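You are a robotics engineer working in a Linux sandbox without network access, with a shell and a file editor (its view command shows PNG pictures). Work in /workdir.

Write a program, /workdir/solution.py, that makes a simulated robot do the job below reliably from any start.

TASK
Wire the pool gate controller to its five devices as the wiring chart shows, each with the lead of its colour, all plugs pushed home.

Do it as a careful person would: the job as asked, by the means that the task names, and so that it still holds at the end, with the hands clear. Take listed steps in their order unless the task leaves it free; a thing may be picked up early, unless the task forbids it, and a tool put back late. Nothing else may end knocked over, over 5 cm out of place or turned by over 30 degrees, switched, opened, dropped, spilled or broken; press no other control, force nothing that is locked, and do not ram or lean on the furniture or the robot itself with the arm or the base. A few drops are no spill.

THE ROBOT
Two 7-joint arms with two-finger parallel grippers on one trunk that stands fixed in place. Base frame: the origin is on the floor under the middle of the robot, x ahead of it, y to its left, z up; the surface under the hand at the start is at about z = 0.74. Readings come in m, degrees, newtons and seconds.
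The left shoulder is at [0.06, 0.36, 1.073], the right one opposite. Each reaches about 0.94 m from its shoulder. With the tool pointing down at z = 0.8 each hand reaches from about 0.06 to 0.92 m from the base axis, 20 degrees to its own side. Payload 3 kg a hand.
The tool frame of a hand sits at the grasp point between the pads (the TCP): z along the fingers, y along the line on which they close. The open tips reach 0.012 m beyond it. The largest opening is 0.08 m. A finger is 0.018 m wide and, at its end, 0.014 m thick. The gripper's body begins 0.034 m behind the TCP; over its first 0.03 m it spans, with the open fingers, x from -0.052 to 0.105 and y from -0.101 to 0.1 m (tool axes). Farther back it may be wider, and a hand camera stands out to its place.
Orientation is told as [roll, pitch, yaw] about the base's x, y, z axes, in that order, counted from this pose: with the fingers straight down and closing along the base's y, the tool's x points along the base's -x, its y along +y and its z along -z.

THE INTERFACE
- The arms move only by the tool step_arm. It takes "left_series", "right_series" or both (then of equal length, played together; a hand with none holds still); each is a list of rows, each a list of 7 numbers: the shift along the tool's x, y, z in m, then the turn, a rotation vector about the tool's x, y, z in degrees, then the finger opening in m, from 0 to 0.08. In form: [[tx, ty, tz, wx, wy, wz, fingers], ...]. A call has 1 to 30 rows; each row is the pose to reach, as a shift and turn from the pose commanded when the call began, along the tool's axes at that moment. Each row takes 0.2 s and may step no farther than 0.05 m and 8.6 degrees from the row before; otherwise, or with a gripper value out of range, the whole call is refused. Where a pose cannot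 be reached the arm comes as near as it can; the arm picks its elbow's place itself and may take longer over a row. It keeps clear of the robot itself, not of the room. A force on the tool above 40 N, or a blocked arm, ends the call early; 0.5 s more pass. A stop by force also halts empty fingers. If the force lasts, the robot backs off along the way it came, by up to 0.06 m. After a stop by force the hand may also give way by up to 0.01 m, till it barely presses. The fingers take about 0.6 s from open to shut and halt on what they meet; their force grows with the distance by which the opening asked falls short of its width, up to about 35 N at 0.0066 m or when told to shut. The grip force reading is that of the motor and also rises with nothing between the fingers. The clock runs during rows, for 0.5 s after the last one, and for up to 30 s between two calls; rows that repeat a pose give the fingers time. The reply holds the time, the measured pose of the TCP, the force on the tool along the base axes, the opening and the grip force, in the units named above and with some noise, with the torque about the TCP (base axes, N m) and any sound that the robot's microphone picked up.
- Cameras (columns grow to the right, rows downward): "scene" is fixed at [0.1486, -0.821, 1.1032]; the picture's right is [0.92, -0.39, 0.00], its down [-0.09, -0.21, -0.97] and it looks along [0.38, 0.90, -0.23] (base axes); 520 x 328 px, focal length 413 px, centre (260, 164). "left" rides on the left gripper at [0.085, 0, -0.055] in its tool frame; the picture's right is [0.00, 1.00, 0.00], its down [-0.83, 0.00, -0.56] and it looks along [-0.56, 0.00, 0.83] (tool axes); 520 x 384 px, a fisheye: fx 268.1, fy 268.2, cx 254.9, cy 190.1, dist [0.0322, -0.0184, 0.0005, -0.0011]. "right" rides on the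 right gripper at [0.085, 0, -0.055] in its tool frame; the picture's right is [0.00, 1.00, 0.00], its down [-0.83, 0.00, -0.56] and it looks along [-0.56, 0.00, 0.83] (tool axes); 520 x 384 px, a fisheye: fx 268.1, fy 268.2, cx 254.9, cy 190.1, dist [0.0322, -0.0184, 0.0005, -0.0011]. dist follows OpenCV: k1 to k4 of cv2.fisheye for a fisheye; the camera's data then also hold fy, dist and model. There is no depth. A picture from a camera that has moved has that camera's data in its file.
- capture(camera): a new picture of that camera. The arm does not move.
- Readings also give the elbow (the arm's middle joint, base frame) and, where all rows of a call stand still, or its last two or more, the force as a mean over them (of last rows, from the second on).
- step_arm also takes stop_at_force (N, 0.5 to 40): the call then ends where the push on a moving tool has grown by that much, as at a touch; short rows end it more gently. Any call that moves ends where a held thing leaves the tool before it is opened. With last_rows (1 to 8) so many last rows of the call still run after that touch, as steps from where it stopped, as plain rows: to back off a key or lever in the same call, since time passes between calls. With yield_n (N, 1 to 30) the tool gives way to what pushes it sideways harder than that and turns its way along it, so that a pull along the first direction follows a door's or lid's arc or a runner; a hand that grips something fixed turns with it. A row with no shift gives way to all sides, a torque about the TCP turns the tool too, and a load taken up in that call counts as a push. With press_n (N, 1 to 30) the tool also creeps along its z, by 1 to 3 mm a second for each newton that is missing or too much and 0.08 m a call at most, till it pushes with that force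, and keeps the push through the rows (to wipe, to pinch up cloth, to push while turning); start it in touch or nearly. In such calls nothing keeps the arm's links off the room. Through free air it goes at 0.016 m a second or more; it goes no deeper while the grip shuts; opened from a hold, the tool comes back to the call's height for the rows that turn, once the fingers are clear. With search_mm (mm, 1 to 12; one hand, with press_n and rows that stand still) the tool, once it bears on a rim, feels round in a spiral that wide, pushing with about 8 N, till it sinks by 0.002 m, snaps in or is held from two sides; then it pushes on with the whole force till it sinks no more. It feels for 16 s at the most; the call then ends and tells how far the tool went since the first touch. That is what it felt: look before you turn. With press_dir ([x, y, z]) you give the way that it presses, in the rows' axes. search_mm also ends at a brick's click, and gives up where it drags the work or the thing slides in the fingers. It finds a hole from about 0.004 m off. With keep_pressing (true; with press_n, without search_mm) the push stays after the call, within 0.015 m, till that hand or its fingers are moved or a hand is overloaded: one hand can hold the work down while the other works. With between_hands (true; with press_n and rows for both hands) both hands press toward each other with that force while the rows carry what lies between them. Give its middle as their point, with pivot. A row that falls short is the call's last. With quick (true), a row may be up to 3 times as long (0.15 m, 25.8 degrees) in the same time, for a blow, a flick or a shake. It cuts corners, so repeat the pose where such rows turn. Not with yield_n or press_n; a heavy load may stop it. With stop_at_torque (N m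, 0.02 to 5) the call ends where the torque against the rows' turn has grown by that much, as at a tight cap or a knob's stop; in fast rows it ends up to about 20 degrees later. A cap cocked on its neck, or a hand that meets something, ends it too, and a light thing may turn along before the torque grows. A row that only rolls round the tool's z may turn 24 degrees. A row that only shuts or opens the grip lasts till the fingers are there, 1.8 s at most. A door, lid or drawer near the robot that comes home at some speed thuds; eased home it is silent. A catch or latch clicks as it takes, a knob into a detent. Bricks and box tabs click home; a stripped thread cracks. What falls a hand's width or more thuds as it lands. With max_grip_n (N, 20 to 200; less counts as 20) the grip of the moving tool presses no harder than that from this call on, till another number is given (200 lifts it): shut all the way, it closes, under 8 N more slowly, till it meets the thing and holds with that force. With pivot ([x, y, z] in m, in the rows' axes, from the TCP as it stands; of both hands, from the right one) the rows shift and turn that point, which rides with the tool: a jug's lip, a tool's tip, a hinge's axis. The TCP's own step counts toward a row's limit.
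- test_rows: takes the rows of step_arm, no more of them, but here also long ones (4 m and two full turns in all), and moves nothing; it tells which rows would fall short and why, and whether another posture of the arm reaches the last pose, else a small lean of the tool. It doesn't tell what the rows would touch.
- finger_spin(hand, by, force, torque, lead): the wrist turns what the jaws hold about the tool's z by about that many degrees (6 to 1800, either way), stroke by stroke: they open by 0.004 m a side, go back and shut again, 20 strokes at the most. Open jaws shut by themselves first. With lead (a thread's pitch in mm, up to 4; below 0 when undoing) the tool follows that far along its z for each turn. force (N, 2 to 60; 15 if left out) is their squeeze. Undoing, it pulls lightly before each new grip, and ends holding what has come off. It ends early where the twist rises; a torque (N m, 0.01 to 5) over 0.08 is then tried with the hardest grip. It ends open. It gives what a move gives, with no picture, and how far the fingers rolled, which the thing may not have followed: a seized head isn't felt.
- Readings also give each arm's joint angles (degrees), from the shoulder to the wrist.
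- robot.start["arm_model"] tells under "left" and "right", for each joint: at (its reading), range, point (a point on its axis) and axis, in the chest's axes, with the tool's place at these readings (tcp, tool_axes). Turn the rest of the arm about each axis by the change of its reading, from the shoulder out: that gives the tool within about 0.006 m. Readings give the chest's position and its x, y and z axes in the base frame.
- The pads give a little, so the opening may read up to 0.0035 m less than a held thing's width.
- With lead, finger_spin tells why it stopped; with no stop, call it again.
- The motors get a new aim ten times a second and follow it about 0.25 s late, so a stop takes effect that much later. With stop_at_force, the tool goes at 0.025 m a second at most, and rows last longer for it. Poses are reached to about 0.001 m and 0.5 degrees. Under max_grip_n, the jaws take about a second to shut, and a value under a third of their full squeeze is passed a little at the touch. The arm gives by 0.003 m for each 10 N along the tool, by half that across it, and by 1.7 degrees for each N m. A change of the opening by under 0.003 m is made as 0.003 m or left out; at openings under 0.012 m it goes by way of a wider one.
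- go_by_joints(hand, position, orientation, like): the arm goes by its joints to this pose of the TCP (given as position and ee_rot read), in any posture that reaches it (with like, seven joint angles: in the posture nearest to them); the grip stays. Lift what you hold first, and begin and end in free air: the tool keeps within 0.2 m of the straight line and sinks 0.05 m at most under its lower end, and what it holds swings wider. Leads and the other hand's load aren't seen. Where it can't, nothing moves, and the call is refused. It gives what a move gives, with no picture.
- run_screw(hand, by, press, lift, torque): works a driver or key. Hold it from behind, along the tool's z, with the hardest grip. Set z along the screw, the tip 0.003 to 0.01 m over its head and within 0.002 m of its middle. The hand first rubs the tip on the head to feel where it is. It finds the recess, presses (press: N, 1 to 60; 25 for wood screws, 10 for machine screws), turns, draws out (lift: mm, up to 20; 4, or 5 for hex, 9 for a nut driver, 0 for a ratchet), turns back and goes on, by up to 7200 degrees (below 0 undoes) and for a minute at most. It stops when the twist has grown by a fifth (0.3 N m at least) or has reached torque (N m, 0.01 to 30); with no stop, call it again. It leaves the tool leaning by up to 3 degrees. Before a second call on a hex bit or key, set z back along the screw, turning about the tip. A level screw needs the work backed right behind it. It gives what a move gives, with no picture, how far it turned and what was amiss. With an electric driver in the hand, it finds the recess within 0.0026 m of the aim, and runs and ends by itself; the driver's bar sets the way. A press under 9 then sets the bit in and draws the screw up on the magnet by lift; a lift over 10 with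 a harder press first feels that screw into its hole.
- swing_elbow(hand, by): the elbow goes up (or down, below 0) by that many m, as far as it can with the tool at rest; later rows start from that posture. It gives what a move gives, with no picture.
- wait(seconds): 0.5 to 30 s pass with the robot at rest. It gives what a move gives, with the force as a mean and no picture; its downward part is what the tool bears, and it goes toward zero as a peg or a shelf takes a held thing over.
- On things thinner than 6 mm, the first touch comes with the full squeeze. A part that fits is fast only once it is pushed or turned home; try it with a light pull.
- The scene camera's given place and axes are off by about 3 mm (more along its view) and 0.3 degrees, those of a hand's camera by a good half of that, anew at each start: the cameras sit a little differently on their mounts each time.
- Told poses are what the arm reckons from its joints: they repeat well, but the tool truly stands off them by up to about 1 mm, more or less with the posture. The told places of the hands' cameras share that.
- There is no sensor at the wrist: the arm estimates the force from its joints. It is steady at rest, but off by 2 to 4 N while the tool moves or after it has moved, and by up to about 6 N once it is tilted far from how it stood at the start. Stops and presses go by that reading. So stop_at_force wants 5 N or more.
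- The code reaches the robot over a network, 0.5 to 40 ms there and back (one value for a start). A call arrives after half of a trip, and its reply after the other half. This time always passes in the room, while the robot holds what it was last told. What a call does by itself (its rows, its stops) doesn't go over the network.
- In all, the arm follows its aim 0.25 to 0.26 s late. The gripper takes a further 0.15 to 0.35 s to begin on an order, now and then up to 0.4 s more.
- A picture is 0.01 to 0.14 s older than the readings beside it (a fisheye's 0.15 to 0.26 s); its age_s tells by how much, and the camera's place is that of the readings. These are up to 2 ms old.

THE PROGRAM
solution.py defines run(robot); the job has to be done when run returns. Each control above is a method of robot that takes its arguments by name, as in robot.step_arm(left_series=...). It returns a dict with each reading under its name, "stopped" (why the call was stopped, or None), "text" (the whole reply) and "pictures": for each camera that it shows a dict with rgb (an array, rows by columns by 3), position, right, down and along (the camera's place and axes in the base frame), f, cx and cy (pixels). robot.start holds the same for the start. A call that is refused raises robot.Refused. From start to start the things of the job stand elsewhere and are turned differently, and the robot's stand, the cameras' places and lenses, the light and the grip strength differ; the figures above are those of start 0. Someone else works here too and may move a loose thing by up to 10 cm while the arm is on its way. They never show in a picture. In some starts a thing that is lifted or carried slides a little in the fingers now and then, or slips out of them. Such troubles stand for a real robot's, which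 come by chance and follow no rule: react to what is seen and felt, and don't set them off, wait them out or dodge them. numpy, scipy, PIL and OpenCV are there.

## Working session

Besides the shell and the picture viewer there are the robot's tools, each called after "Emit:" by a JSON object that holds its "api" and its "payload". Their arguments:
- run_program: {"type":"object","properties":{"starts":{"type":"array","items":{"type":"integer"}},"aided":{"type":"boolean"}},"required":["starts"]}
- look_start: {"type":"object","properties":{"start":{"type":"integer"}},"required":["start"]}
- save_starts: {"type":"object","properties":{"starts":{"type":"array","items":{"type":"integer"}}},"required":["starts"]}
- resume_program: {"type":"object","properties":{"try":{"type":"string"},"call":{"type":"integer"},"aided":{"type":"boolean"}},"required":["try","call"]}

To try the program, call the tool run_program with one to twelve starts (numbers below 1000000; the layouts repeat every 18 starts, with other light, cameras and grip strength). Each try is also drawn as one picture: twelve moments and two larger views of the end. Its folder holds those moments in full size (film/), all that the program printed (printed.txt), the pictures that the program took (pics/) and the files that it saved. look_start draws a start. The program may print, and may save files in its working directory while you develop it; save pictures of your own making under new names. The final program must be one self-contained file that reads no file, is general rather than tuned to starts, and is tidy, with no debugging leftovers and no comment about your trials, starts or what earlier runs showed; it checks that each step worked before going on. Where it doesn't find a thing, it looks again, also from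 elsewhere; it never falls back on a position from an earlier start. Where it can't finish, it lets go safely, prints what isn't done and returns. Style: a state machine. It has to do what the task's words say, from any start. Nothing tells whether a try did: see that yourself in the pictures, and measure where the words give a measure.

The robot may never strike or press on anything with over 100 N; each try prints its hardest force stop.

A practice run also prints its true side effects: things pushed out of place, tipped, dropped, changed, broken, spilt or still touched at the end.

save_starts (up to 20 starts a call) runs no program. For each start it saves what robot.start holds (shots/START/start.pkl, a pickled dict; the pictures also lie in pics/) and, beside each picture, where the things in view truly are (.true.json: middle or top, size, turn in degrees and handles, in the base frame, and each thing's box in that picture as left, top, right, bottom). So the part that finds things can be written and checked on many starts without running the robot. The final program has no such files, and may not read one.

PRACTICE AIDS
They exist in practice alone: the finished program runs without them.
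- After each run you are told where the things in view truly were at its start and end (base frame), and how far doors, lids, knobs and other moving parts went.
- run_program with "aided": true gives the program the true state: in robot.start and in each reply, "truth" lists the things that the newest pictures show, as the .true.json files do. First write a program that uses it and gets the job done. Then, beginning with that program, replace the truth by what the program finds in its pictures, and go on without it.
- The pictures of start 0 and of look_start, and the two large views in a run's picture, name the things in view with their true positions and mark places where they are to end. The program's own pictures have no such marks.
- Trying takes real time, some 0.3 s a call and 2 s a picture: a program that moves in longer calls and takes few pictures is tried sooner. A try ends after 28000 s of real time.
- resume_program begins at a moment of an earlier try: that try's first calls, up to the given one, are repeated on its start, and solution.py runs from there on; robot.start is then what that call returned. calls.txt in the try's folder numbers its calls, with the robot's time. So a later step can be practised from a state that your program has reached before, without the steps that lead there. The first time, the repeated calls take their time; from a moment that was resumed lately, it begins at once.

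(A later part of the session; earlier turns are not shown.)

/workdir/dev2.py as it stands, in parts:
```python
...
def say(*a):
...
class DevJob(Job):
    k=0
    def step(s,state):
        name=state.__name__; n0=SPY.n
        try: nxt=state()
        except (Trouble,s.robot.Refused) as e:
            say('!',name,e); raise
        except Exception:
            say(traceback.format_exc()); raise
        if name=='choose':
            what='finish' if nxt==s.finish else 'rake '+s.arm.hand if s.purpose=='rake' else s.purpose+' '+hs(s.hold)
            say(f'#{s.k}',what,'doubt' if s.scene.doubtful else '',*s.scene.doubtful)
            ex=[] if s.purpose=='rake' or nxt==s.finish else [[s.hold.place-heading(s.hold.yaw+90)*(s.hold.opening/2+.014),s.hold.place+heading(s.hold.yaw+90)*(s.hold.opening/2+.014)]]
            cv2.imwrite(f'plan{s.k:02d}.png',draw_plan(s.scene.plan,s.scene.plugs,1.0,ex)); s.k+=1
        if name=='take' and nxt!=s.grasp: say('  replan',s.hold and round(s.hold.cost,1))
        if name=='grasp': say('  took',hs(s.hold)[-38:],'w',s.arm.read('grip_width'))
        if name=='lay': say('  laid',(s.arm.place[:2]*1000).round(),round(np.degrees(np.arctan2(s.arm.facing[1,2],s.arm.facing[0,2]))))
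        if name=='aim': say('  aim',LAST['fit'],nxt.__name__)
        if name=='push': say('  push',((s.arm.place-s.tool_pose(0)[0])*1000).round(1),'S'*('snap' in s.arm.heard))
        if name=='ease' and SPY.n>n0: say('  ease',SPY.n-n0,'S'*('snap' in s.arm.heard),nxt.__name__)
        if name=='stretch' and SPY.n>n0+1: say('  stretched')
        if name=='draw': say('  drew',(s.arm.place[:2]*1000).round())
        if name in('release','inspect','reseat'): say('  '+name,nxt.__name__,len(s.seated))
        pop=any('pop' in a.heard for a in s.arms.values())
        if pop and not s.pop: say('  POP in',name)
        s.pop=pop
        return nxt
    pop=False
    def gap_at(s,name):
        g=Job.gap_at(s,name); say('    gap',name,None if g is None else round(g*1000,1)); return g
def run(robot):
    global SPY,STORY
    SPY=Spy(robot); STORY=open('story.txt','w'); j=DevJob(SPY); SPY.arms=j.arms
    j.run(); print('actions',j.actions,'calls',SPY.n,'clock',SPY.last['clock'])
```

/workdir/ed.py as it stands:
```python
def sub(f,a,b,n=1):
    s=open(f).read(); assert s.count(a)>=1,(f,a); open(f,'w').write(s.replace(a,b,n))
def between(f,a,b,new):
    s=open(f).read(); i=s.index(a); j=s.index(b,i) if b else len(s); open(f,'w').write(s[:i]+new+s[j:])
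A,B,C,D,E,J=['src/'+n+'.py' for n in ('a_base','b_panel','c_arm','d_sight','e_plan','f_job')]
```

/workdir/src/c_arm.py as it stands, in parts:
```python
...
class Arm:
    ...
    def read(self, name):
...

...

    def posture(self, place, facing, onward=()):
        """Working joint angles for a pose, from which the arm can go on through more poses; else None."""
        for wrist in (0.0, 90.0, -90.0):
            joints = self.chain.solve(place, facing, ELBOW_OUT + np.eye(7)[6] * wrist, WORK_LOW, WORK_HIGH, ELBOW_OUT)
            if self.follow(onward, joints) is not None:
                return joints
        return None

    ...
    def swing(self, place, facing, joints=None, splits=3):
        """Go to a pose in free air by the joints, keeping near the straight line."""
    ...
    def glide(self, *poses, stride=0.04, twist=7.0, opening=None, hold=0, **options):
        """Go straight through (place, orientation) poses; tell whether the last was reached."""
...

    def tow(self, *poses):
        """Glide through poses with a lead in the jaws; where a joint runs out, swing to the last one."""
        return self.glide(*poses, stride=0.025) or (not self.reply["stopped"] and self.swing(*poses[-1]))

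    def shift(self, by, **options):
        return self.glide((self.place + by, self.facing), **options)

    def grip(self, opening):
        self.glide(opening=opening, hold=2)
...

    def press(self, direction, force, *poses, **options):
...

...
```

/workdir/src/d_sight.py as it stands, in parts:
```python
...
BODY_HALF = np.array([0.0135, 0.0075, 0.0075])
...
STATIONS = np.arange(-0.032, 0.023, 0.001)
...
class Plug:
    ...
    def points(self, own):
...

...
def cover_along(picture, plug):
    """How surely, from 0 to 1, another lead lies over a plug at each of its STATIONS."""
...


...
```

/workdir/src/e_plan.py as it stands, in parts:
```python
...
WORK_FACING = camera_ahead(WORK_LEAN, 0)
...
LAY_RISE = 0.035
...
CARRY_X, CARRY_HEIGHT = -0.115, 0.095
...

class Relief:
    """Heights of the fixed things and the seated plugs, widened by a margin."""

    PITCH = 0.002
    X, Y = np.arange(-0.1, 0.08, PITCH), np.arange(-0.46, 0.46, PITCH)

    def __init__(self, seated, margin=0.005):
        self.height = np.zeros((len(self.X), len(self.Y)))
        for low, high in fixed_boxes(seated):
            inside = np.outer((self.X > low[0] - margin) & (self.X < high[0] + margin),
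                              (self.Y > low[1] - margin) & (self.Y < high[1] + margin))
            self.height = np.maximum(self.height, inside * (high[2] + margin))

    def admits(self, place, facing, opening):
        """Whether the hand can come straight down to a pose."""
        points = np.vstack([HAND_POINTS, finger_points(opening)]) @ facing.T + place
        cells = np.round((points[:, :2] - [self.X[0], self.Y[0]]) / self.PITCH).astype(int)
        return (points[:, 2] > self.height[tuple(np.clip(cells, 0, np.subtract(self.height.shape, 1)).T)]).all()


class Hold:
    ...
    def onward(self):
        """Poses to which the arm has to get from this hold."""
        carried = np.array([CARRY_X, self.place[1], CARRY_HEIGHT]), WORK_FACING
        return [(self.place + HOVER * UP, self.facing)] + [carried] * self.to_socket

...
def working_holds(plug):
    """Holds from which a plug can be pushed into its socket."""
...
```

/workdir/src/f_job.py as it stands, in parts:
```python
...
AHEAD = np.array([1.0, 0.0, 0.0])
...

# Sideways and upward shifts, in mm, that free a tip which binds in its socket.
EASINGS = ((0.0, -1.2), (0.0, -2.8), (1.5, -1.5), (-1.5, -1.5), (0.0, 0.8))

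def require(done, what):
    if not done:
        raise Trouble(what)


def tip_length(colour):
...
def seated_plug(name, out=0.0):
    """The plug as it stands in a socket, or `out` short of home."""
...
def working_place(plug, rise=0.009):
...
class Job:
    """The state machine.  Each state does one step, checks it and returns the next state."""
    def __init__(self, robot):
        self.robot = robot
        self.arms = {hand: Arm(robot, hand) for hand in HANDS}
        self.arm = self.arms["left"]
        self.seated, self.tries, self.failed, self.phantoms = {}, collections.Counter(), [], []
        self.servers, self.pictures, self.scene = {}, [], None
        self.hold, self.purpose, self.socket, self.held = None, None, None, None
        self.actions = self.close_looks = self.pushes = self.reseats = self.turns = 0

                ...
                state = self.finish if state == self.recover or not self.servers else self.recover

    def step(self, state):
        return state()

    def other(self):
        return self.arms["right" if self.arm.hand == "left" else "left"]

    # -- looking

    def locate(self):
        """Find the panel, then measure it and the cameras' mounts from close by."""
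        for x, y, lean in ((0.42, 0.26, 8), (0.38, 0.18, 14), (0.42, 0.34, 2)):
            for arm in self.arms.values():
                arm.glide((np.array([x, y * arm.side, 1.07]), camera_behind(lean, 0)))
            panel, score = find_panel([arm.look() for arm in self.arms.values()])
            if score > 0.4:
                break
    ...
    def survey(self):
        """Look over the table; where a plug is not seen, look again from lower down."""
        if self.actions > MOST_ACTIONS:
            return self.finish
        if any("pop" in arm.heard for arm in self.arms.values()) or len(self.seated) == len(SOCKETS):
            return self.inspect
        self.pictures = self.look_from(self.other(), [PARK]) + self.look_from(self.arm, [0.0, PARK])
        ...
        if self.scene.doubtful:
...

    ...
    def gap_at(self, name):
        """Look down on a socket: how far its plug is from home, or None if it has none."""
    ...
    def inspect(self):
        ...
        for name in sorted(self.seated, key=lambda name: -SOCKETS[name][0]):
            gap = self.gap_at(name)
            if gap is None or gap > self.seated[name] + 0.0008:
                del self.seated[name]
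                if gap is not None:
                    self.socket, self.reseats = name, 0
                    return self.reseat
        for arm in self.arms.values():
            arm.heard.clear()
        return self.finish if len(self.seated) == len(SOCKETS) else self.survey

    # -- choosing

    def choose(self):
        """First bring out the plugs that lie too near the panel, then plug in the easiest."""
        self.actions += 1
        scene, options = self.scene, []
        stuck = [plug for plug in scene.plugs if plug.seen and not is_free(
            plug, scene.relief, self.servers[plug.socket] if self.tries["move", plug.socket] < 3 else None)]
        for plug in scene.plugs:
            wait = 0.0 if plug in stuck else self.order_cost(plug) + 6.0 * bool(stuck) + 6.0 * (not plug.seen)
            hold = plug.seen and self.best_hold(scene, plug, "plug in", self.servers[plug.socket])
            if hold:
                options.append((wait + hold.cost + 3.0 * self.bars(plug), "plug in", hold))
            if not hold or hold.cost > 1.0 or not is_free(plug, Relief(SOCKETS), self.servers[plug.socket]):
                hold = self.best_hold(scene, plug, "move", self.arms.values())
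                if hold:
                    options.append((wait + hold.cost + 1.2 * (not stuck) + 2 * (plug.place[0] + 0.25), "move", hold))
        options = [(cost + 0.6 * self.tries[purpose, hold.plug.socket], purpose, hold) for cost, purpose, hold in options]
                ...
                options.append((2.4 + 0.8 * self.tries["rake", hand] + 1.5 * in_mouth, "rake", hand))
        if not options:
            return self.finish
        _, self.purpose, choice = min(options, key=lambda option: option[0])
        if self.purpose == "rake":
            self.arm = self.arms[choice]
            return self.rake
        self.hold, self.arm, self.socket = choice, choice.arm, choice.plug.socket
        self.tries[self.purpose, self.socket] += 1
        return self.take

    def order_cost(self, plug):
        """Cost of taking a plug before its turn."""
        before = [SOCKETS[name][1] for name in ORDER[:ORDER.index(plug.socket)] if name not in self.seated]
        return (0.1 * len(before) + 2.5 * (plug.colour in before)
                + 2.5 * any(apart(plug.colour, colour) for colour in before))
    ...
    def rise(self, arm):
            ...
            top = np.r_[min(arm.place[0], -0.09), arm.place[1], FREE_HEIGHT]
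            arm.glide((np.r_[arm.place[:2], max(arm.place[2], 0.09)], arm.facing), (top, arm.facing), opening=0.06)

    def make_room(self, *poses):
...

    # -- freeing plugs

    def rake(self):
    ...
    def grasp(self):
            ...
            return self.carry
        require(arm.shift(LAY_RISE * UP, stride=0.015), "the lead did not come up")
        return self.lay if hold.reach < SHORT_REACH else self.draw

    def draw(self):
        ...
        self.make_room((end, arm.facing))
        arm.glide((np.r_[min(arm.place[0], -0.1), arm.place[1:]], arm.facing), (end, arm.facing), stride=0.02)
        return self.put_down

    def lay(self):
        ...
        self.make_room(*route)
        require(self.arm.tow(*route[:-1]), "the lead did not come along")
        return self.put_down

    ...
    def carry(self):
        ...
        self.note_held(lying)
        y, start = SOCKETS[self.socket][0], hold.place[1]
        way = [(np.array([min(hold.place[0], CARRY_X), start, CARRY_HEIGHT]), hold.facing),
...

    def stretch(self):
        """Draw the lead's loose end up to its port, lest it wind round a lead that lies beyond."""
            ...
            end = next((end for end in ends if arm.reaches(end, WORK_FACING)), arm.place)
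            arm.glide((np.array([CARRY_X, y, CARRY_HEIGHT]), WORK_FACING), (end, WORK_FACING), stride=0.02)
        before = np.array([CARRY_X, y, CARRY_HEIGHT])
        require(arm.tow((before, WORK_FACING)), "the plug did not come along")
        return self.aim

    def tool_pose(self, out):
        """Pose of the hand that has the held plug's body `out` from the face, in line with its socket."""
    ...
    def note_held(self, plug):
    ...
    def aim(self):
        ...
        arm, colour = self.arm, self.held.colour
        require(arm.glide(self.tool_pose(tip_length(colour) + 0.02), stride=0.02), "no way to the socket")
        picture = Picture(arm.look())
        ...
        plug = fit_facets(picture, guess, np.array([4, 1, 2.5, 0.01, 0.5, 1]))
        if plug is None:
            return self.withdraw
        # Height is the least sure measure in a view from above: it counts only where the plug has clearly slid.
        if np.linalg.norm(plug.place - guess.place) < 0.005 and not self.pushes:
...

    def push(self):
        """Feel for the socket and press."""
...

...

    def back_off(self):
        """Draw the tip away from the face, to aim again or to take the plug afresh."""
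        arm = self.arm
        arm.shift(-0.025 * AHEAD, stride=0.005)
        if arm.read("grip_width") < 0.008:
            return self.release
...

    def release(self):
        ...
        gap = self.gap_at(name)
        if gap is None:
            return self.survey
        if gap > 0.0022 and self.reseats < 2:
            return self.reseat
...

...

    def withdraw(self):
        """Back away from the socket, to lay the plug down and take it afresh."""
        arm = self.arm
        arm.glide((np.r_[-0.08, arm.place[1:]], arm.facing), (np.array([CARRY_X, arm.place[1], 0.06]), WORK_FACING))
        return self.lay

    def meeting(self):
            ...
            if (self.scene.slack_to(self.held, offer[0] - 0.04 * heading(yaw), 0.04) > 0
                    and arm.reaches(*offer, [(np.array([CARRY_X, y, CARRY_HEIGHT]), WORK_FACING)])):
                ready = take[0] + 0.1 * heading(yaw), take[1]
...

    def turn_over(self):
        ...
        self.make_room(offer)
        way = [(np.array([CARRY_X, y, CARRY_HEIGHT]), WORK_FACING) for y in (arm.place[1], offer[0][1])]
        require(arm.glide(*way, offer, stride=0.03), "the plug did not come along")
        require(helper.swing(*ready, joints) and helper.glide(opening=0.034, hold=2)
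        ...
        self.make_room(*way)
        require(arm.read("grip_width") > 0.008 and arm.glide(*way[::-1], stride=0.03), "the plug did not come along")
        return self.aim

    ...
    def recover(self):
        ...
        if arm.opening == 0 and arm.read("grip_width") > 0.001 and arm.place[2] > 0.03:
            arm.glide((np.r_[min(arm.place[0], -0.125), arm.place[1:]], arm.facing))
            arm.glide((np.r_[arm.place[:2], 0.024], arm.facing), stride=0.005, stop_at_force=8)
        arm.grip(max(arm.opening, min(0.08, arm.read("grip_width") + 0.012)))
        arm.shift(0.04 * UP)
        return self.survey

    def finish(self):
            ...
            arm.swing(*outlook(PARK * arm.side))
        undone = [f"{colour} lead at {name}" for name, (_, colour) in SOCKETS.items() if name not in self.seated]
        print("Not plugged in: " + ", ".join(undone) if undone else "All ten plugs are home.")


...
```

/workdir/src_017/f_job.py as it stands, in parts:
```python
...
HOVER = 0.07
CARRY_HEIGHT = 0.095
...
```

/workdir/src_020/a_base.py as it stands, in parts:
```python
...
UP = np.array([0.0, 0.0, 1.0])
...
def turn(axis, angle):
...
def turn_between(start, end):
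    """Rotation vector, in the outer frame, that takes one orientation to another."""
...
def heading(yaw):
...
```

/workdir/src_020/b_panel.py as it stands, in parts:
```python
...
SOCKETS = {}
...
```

```bash
cd /workdir; cp -r src src_026; python - <<'E'
from ed import *
between(C,'    def tow(self','    def shift(self','''    def tow(self, poses, force):
        """Go slowly through poses with a lead in the jaws; give way where it twice holds the hand back."""
        for pose in poses:
            begin, stop = self.place, None
            while not self.glide(pose, stride=0.025, stop_at_force=force):
                if not self.reply["stopped"] and self.swing(*pose):
                    break
                if "force" not in (self.reply["stopped"] or ""):
                    return False
                if stop and (np.linalg.norm(self.place - stop[0])
                             + np.linalg.norm(turn_between(self.facing, stop[1])) / 1000) < 0.015:
                    way = begin - self.place
                    self.shift(way * min(1.0, 0.05 / max(np.linalg.norm(way), 1e-9)), stride=0.02)
                    return False
                stop = self.place, self.facing
        return True

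''')
sub(C,'''    def posture(self''','''    def force(self):
        return self.read("force") @ self.frame.axes

    def posture(self''')
between(J,'# Sideways and upward shifts','def require','''# Upward tilts of the plug, and forces in newtons, with which it is pressed home.
EASINGS = ((1.0, 20), (1.0, 22), (4.0, 22), (-2.0, 22), (1.0, 26))


''')
sub(J,'''        self.seated, self.tries, self.failed, self.phantoms = {}, collections.Counter(), [], []
''','''        # For each socket with a plug in it: the gap seen once the plug had snapped home, or None until then.
        self.seated = {}
        self.tries, self.failed, self.phantoms = collections.Counter(), [], []
''')
sub(J,'self.actions = self.close_looks = self.pushes = self.reseats = self.turns = 0','self.actions = self.close_looks = self.pushes = self.turns = 0')
sub(J,'''    # -- looking
''','''    def undone(self):
        return [name for name in SOCKETS if self.seated.get(name) is None]

    # -- looking
''')
sub(J,'or len(self.seated) == len(SOCKETS):\n            return self.inspect','or not self.undone():\n            return self.inspect')
between(J,'            gap = self.gap_at(name)\n            if gap is None or gap >','    # -- choosing','''            gap = self.gap_at(name)
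            if gap is None:
                del self.seated[name]
            elif self.seated[name] is not None and gap > self.seated[name] + 0.0008:
                self.seated[name] = None
        for arm in self.arms.values():
            arm.heard.clear()
        return self.survey if self.undone() else self.finish

''')
sub(J,'''        if not options:
            return self.finish
''','''        options += [(2.0 * self.tries["reseat", name], "reseat", name) for name in self.undone() if name in self.seated]
        if not options:
            return self.finish
''')
sub(J,'''            return self.rake
        self.hold, self.arm, self.socket = choice, choice.arm, choice.plug.socket
        self.tries[self.purpose, self.socket] += 1
        return self.take
''','''            return self.rake
        self.socket = choice if self.purpose == "reseat" else choice.plug.socket
        self.tries[self.purpose, self.socket] += 1
        self.pushes = self.turns = 0
        if self.purpose == "reseat":
            return self.reseat
        self.hold, self.arm = choice, choice.arm
        return self.take
''')
sub(J,'(top, arm.facing), opening=0.06)','(top, arm.facing),\n                      stride=0.025, opening=0.06)')
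sub(J,'''    # -- freeing plugs
''','''    def tow(self, *poses):
        """Move with a lead in the jaws.  After each snag it may be pulled a little harder."""
        done = self.arm.tow(poses, min(7 + 4 * self.tries["snag", self.socket], 19))
        self.tries["snag", self.socket] += not done
        return done

    # -- freeing plugs
''')
sub(J,'require(arm.shift(LAY_RISE * UP, stride=0.015), "the lead did not come up")','require(self.tow((arm.place + LAY_RISE * UP, arm.facing)), "the lead did not come up")')
sub(J,'arm.glide((np.r_[min(arm.place[0], -0.1), arm.place[1:]], arm.facing), (end, arm.facing), stride=0.02)','self.tow((np.r_[min(arm.place[0], -0.1), arm.place[1:]], arm.facing), (end, arm.facing))')
sub(J,'require(self.arm.tow(*route[:-1]),','require(self.tow(*route[:-1]),')
between(J,'        y, start = SOCKETS[self.socket][0], hold.place[1]','    def stretch','''        out_from_under = hold.place - 0.045 * heading(hold.yaw) + 0.002 * UP, hold.facing
        if hold.plug.covered[STATIONS > 0].max() > 0.3 and self.scene.relief.admits(*out_from_under, 0.015):
            self.tow(out_from_under)
        x, y, _ = arm.place
        require(self.tow((np.array([x, y, CARRY_HEIGHT]), hold.facing),
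                         (np.array([min(x, CARRY_X), y, CARRY_HEIGHT]), hold.facing),
                         carrying(np.clip(SOCKETS[self.socket][0], y - 0.08, y + 0.08))), "the plug did not come along")
        return self.stretch

''')
sub(J,'''            arm.glide((np.array([CARRY_X, y, CARRY_HEIGHT]), WORK_FACING), (end, WORK_FACING), stride=0.02)
        before = np.array([CARRY_X, y, CARRY_HEIGHT])
        require(arm.tow((before, WORK_FACING)), "the plug did not come along")
''','''            arm.tow([carrying(y), (end, WORK_FACING)], 7)
        require(self.tow(carrying(y)), "the plug did not come along")
''')
sub(E,'''class Relief:''','''def carrying(y):
    """The hand's pose as it carries a plug along the panel."""
    return np.array([CARRY_X, y, CARRY_HEIGHT]), WORK_FACING


class Relief:''')
sub(E,'''        carried = np.array([CARRY_X, self.place[1], CARRY_HEIGHT]), WORK_FACING
        return [(self.place + HOVER * UP, self.facing)] + [carried] * self.to_socket''','''        return [(self.place + HOVER * UP, self.facing)] + [carrying(self.place[1])] * self.to_socket''')
sub(J,'[(np.array([CARRY_X, y, CARRY_HEIGHT]), WORK_FACING)])):','[carrying(y)])):')
sub(J,'way = [(np.array([CARRY_X, y, CARRY_HEIGHT]), WORK_FACING) for y in (arm.place[1], offer[0][1])]','way = [carrying(arm.place[1]), carrying(offer[0][1])]')
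sub(J,'require(arm.glide(*way, offer, stride=0.03),','require(self.tow(*way, offer),')
sub(J,'and arm.glide(*way[::-1], stride=0.03),','and self.tow(*way[::-1]),')
sub(J,'require(arm.glide(self.tool_pose(tip_length(colour) + 0.02), stride=0.02), "no way to the socket")','require(self.tow(self.tool_pose(tip_length(colour) + 0.02)), "no way to the socket")')
sub(J,'''        if plug is None:
            return self.withdraw
''','''        if plug is None or cover_along(picture, plug)[STATIONS > 0.004].mean() > 0.1:
            return self.withdraw
''')
between(J,'    def push(self):','    def back_off','''    def tip_is_in(self, depth):
        """Whether the hand stands as if the held tip were that deep in its socket."""
        beyond, *aside = self.arm.place - self.tool_pose(tip_length(self.held.colour) - depth)[0]
        return beyond > 0 and np.hypot(*aside) < 0.0065

    def push(self):
        """Bring the tip into the socket under a light push; feel for the hole if it meets the rim."""
        arm, length = self.arm, tip_length(self.held.colour)
        self.pushes += 1
        arm.heard.discard("snap")
        arm.glide(self.tool_pose(length + 0.012), self.tool_pose(length + 0.002), stride=0.005, stop_at_force=10)
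        arm.press(AHEAD, 8)
        if not self.tip_is_in(0.0015):
            arm.press(AHEAD, 12, search_mm=6)
        return self.ease if self.tip_is_in(0.001) or "snap" in arm.heard else self.back_off

    def ease(self):
        """Press the plug until it snaps home, rocking it a little and giving way to side forces."""
        arm = self.arm
        tip, give = self.held.points([BODY_HALF[0] + 0.005, 0.0, 0.0]), -0.0007 * UP
        for tilt, force in EASINGS:
            facing = turn("y", -tilt) @ self.held.axes.T
            arm.press(AHEAD, force, (arm.place + (arm.facing - facing) @ tip + give, facing))
            if "snap" in arm.heard:
                arm.press(AHEAD, 24)
                return self.release
            give = np.clip((arm.force() - 2 * UP) * [0.0, 0.00012, 0.00012], -0.0015, 0.0015)
        return self.release if self.pushes and self.tip_is_in(0.003) else self.back_off

''')
sub(J,'arm.shift(-0.025 * AHEAD, stride=0.005)','arm.shift(-0.025 * AHEAD, stride=0.005)\n        arm.heard.discard("snap")')
between(J,'        if gap is None:\n            return self.survey\n        if gap > 0.0022','    def withdraw','''        if gap is not None:
            home = gap < 0.0018 if "snap" in arm.heard else gap < 0.001 and self.purpose == "reseat"
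            self.seated[name] = gap if home else None
        return self.survey

    def reseat(self):
        """Take a plug that stands in its socket, to press it again."""
        name = self.socket
        gap = self.gap_at(name)
        require(gap is not None, "the plug has left its socket")
        arm, plug = self.arm, seated_plug(name, gap)
        arm.glide((working_place(plug) + [-0.012, 0.0, 0.03], WORK_FACING), opening=0.026, hold=2)
        arm.glide((working_place(plug), WORK_FACING), stride=0.005, stop_at_force=9)
        require(arm.place[2] < working_place(plug)[2] + 0.005, "a finger came down on something")
        require(arm.grip(0.0) > 0.008, "the jaws closed on nothing")
        del self.seated[name]
        self.note_held(plug)
        plug.socket, plug.cable = name, []
        self.hold = working_holds(plug)[0]
        self.hold.arm = arm
        arm.heard.discard("snap")
        return self.ease

''')
sub(J,'''        arm.glide((np.r_[-0.08, arm.place[1:]], arm.facing), (np.array([CARRY_X, arm.place[1], 0.06]), WORK_FACING))
''','''        self.tow((np.r_[-0.08, arm.place[1:]], arm.facing), (np.array([CARRY_X, arm.place[1], 0.06]), WORK_FACING))
''')
sub(J,'''            arm.glide((np.r_[min(arm.place[0], -0.125), arm.place[1:]], arm.facing))
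''','''            arm.tow([(np.r_[min(arm.place[0], -0.125), arm.place[1:]], arm.facing)], 10)
''')
sub(J,'''        arm.shift(0.04 * UP)
        return self.survey
''','''        arm.shift(0.04 * UP, stride=0.02)
        return self.inspect if self.purpose == "reseat" else self.survey
''')
sub(J,'''for name, (_, colour) in SOCKETS.items() if name not in self.seated]''','''for name in self.undone()]''')
sub(J,'f"{colour} lead at {name}"','f"{SOCKETS[name][1]} lead at {name}"')
sub('dev2.py',"else 'rake '+s.arm.hand if s.purpose=='rake' else","else 'rake '+s.arm.hand if s.purpose=='rake' else 'RESEAT '+s.socket if s.purpose=='reseat' else")
sub('dev2.py',"if s.purpose=='rake' or nxt","if s.purpose in('rake','reseat') or nxt")
sub('dev2.py',"'S'*('snap' in s.arm.heard))\n        if name=='ease'","'search'*(SPY.n-n0>2),'S'*('snap' in s.arm.heard))\n        if name=='ease'")
sub('dev2.py',"say('  '+name,nxt.__name__,len(s.seated))","say('  '+name,nxt.__name__,10-len(s.undone()))")
sub('dev2.py',"if name=='stretch' and SPY.n>n0+1","if name=='stretch' and SPY.n>n0+2")
sub('dev2.py',"    pop=False\n","    pop=False\n    def tow(s,*p):\n        r=Job.tow(s,*p)\n        if not r: say('  SNAG',(s.arm.reply['stopped'] or '')[-30:])\n        return r\n")
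sub('st.py',"out=[re.sub(r' \\|P\\[[^]]*\\] S',' S',x) for x in out]","out=[re.sub(r' \\|P\\[[^]]*\\] ?S? ?\\|\\d+ ease 2 S',' S',x) for x in out]")
E
sh mk.sh dev2.py; python -c "import solution"; sed -n '/def carry/,/def tool_pose/p' src/f_job.py; python t16.py 026_start35:313 2>&1 | tail -3
```

```text
    def carry(self):
        """Lift the plug and turn it to the panel."""
        arm, hold = self.arm, self.hold
        lying = Plug(hold.plug.colour, np.r_[(hold.place + GRIP_BACK * heading(hold.yaw))[:2], BODY_HALF[2]],
                     turn("z", hold.yaw))
        self.note_held(lying)
        out_from_under = hold.place - 0.045 * heading(hold.yaw) + 0.002 * UP, hold.facing
        if hold.plug.covered[STATIONS > 0].max() > 0.3 and self.scene.relief.admits(*out_from_under, 0.015):
            self.tow(out_from_under)
        x, y, _ = arm.place
        require(self.tow((np.array([x, y, CARRY_HEIGHT]), hold.facing),
                         (np.array([min(x, CARRY_X), y, CARRY_HEIGHT]), hold.facing),
                         carrying(np.clip(SOCKETS[self.socket][0], y - 0.08, y + 0.08))), "the plug did not come along")
        return self.stretch

    def stretch(self):
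        """Draw the lead's loose end up to its port, lest it wind round a lead that lies beyond."""
        arm, colour = self.arm, self.held.colour
        port, y = CHART[colour][0], SOCKETS[self.socket][0]
        side = np.sign(y - PORTS[port])
        beyond = any((PORTS[port] - plug.place[1]) * side > 0.03 for plug in self.scene.plugs if plug.socket == port)
        if beyond and any(apart(colour, SOCKETS[name][1]) for name in self.seated):
            ends = [np.array([CARRY_X, PORTS[port] + side * far, high])
                    for far, high in ((0.45, 0.2), (0.42, 0.24), (0.39, 0.24), (0.35, 0.24))]
            end = next((end for end in ends if arm.reaches(end, WORK_FACING)), arm.place)
            arm.tow([carrying(y), (end, WORK_FACING)], 7)
        require(self.tow(carrying(y)), "the plug did not come along")
        return self.aim

    def tool_pose(self, out):
026_start35:313 [] take move r orange->STRIKE at[20, 154] y7 reach203 hy29 l42 g1 o23 c2.1 1.7 0.3
```

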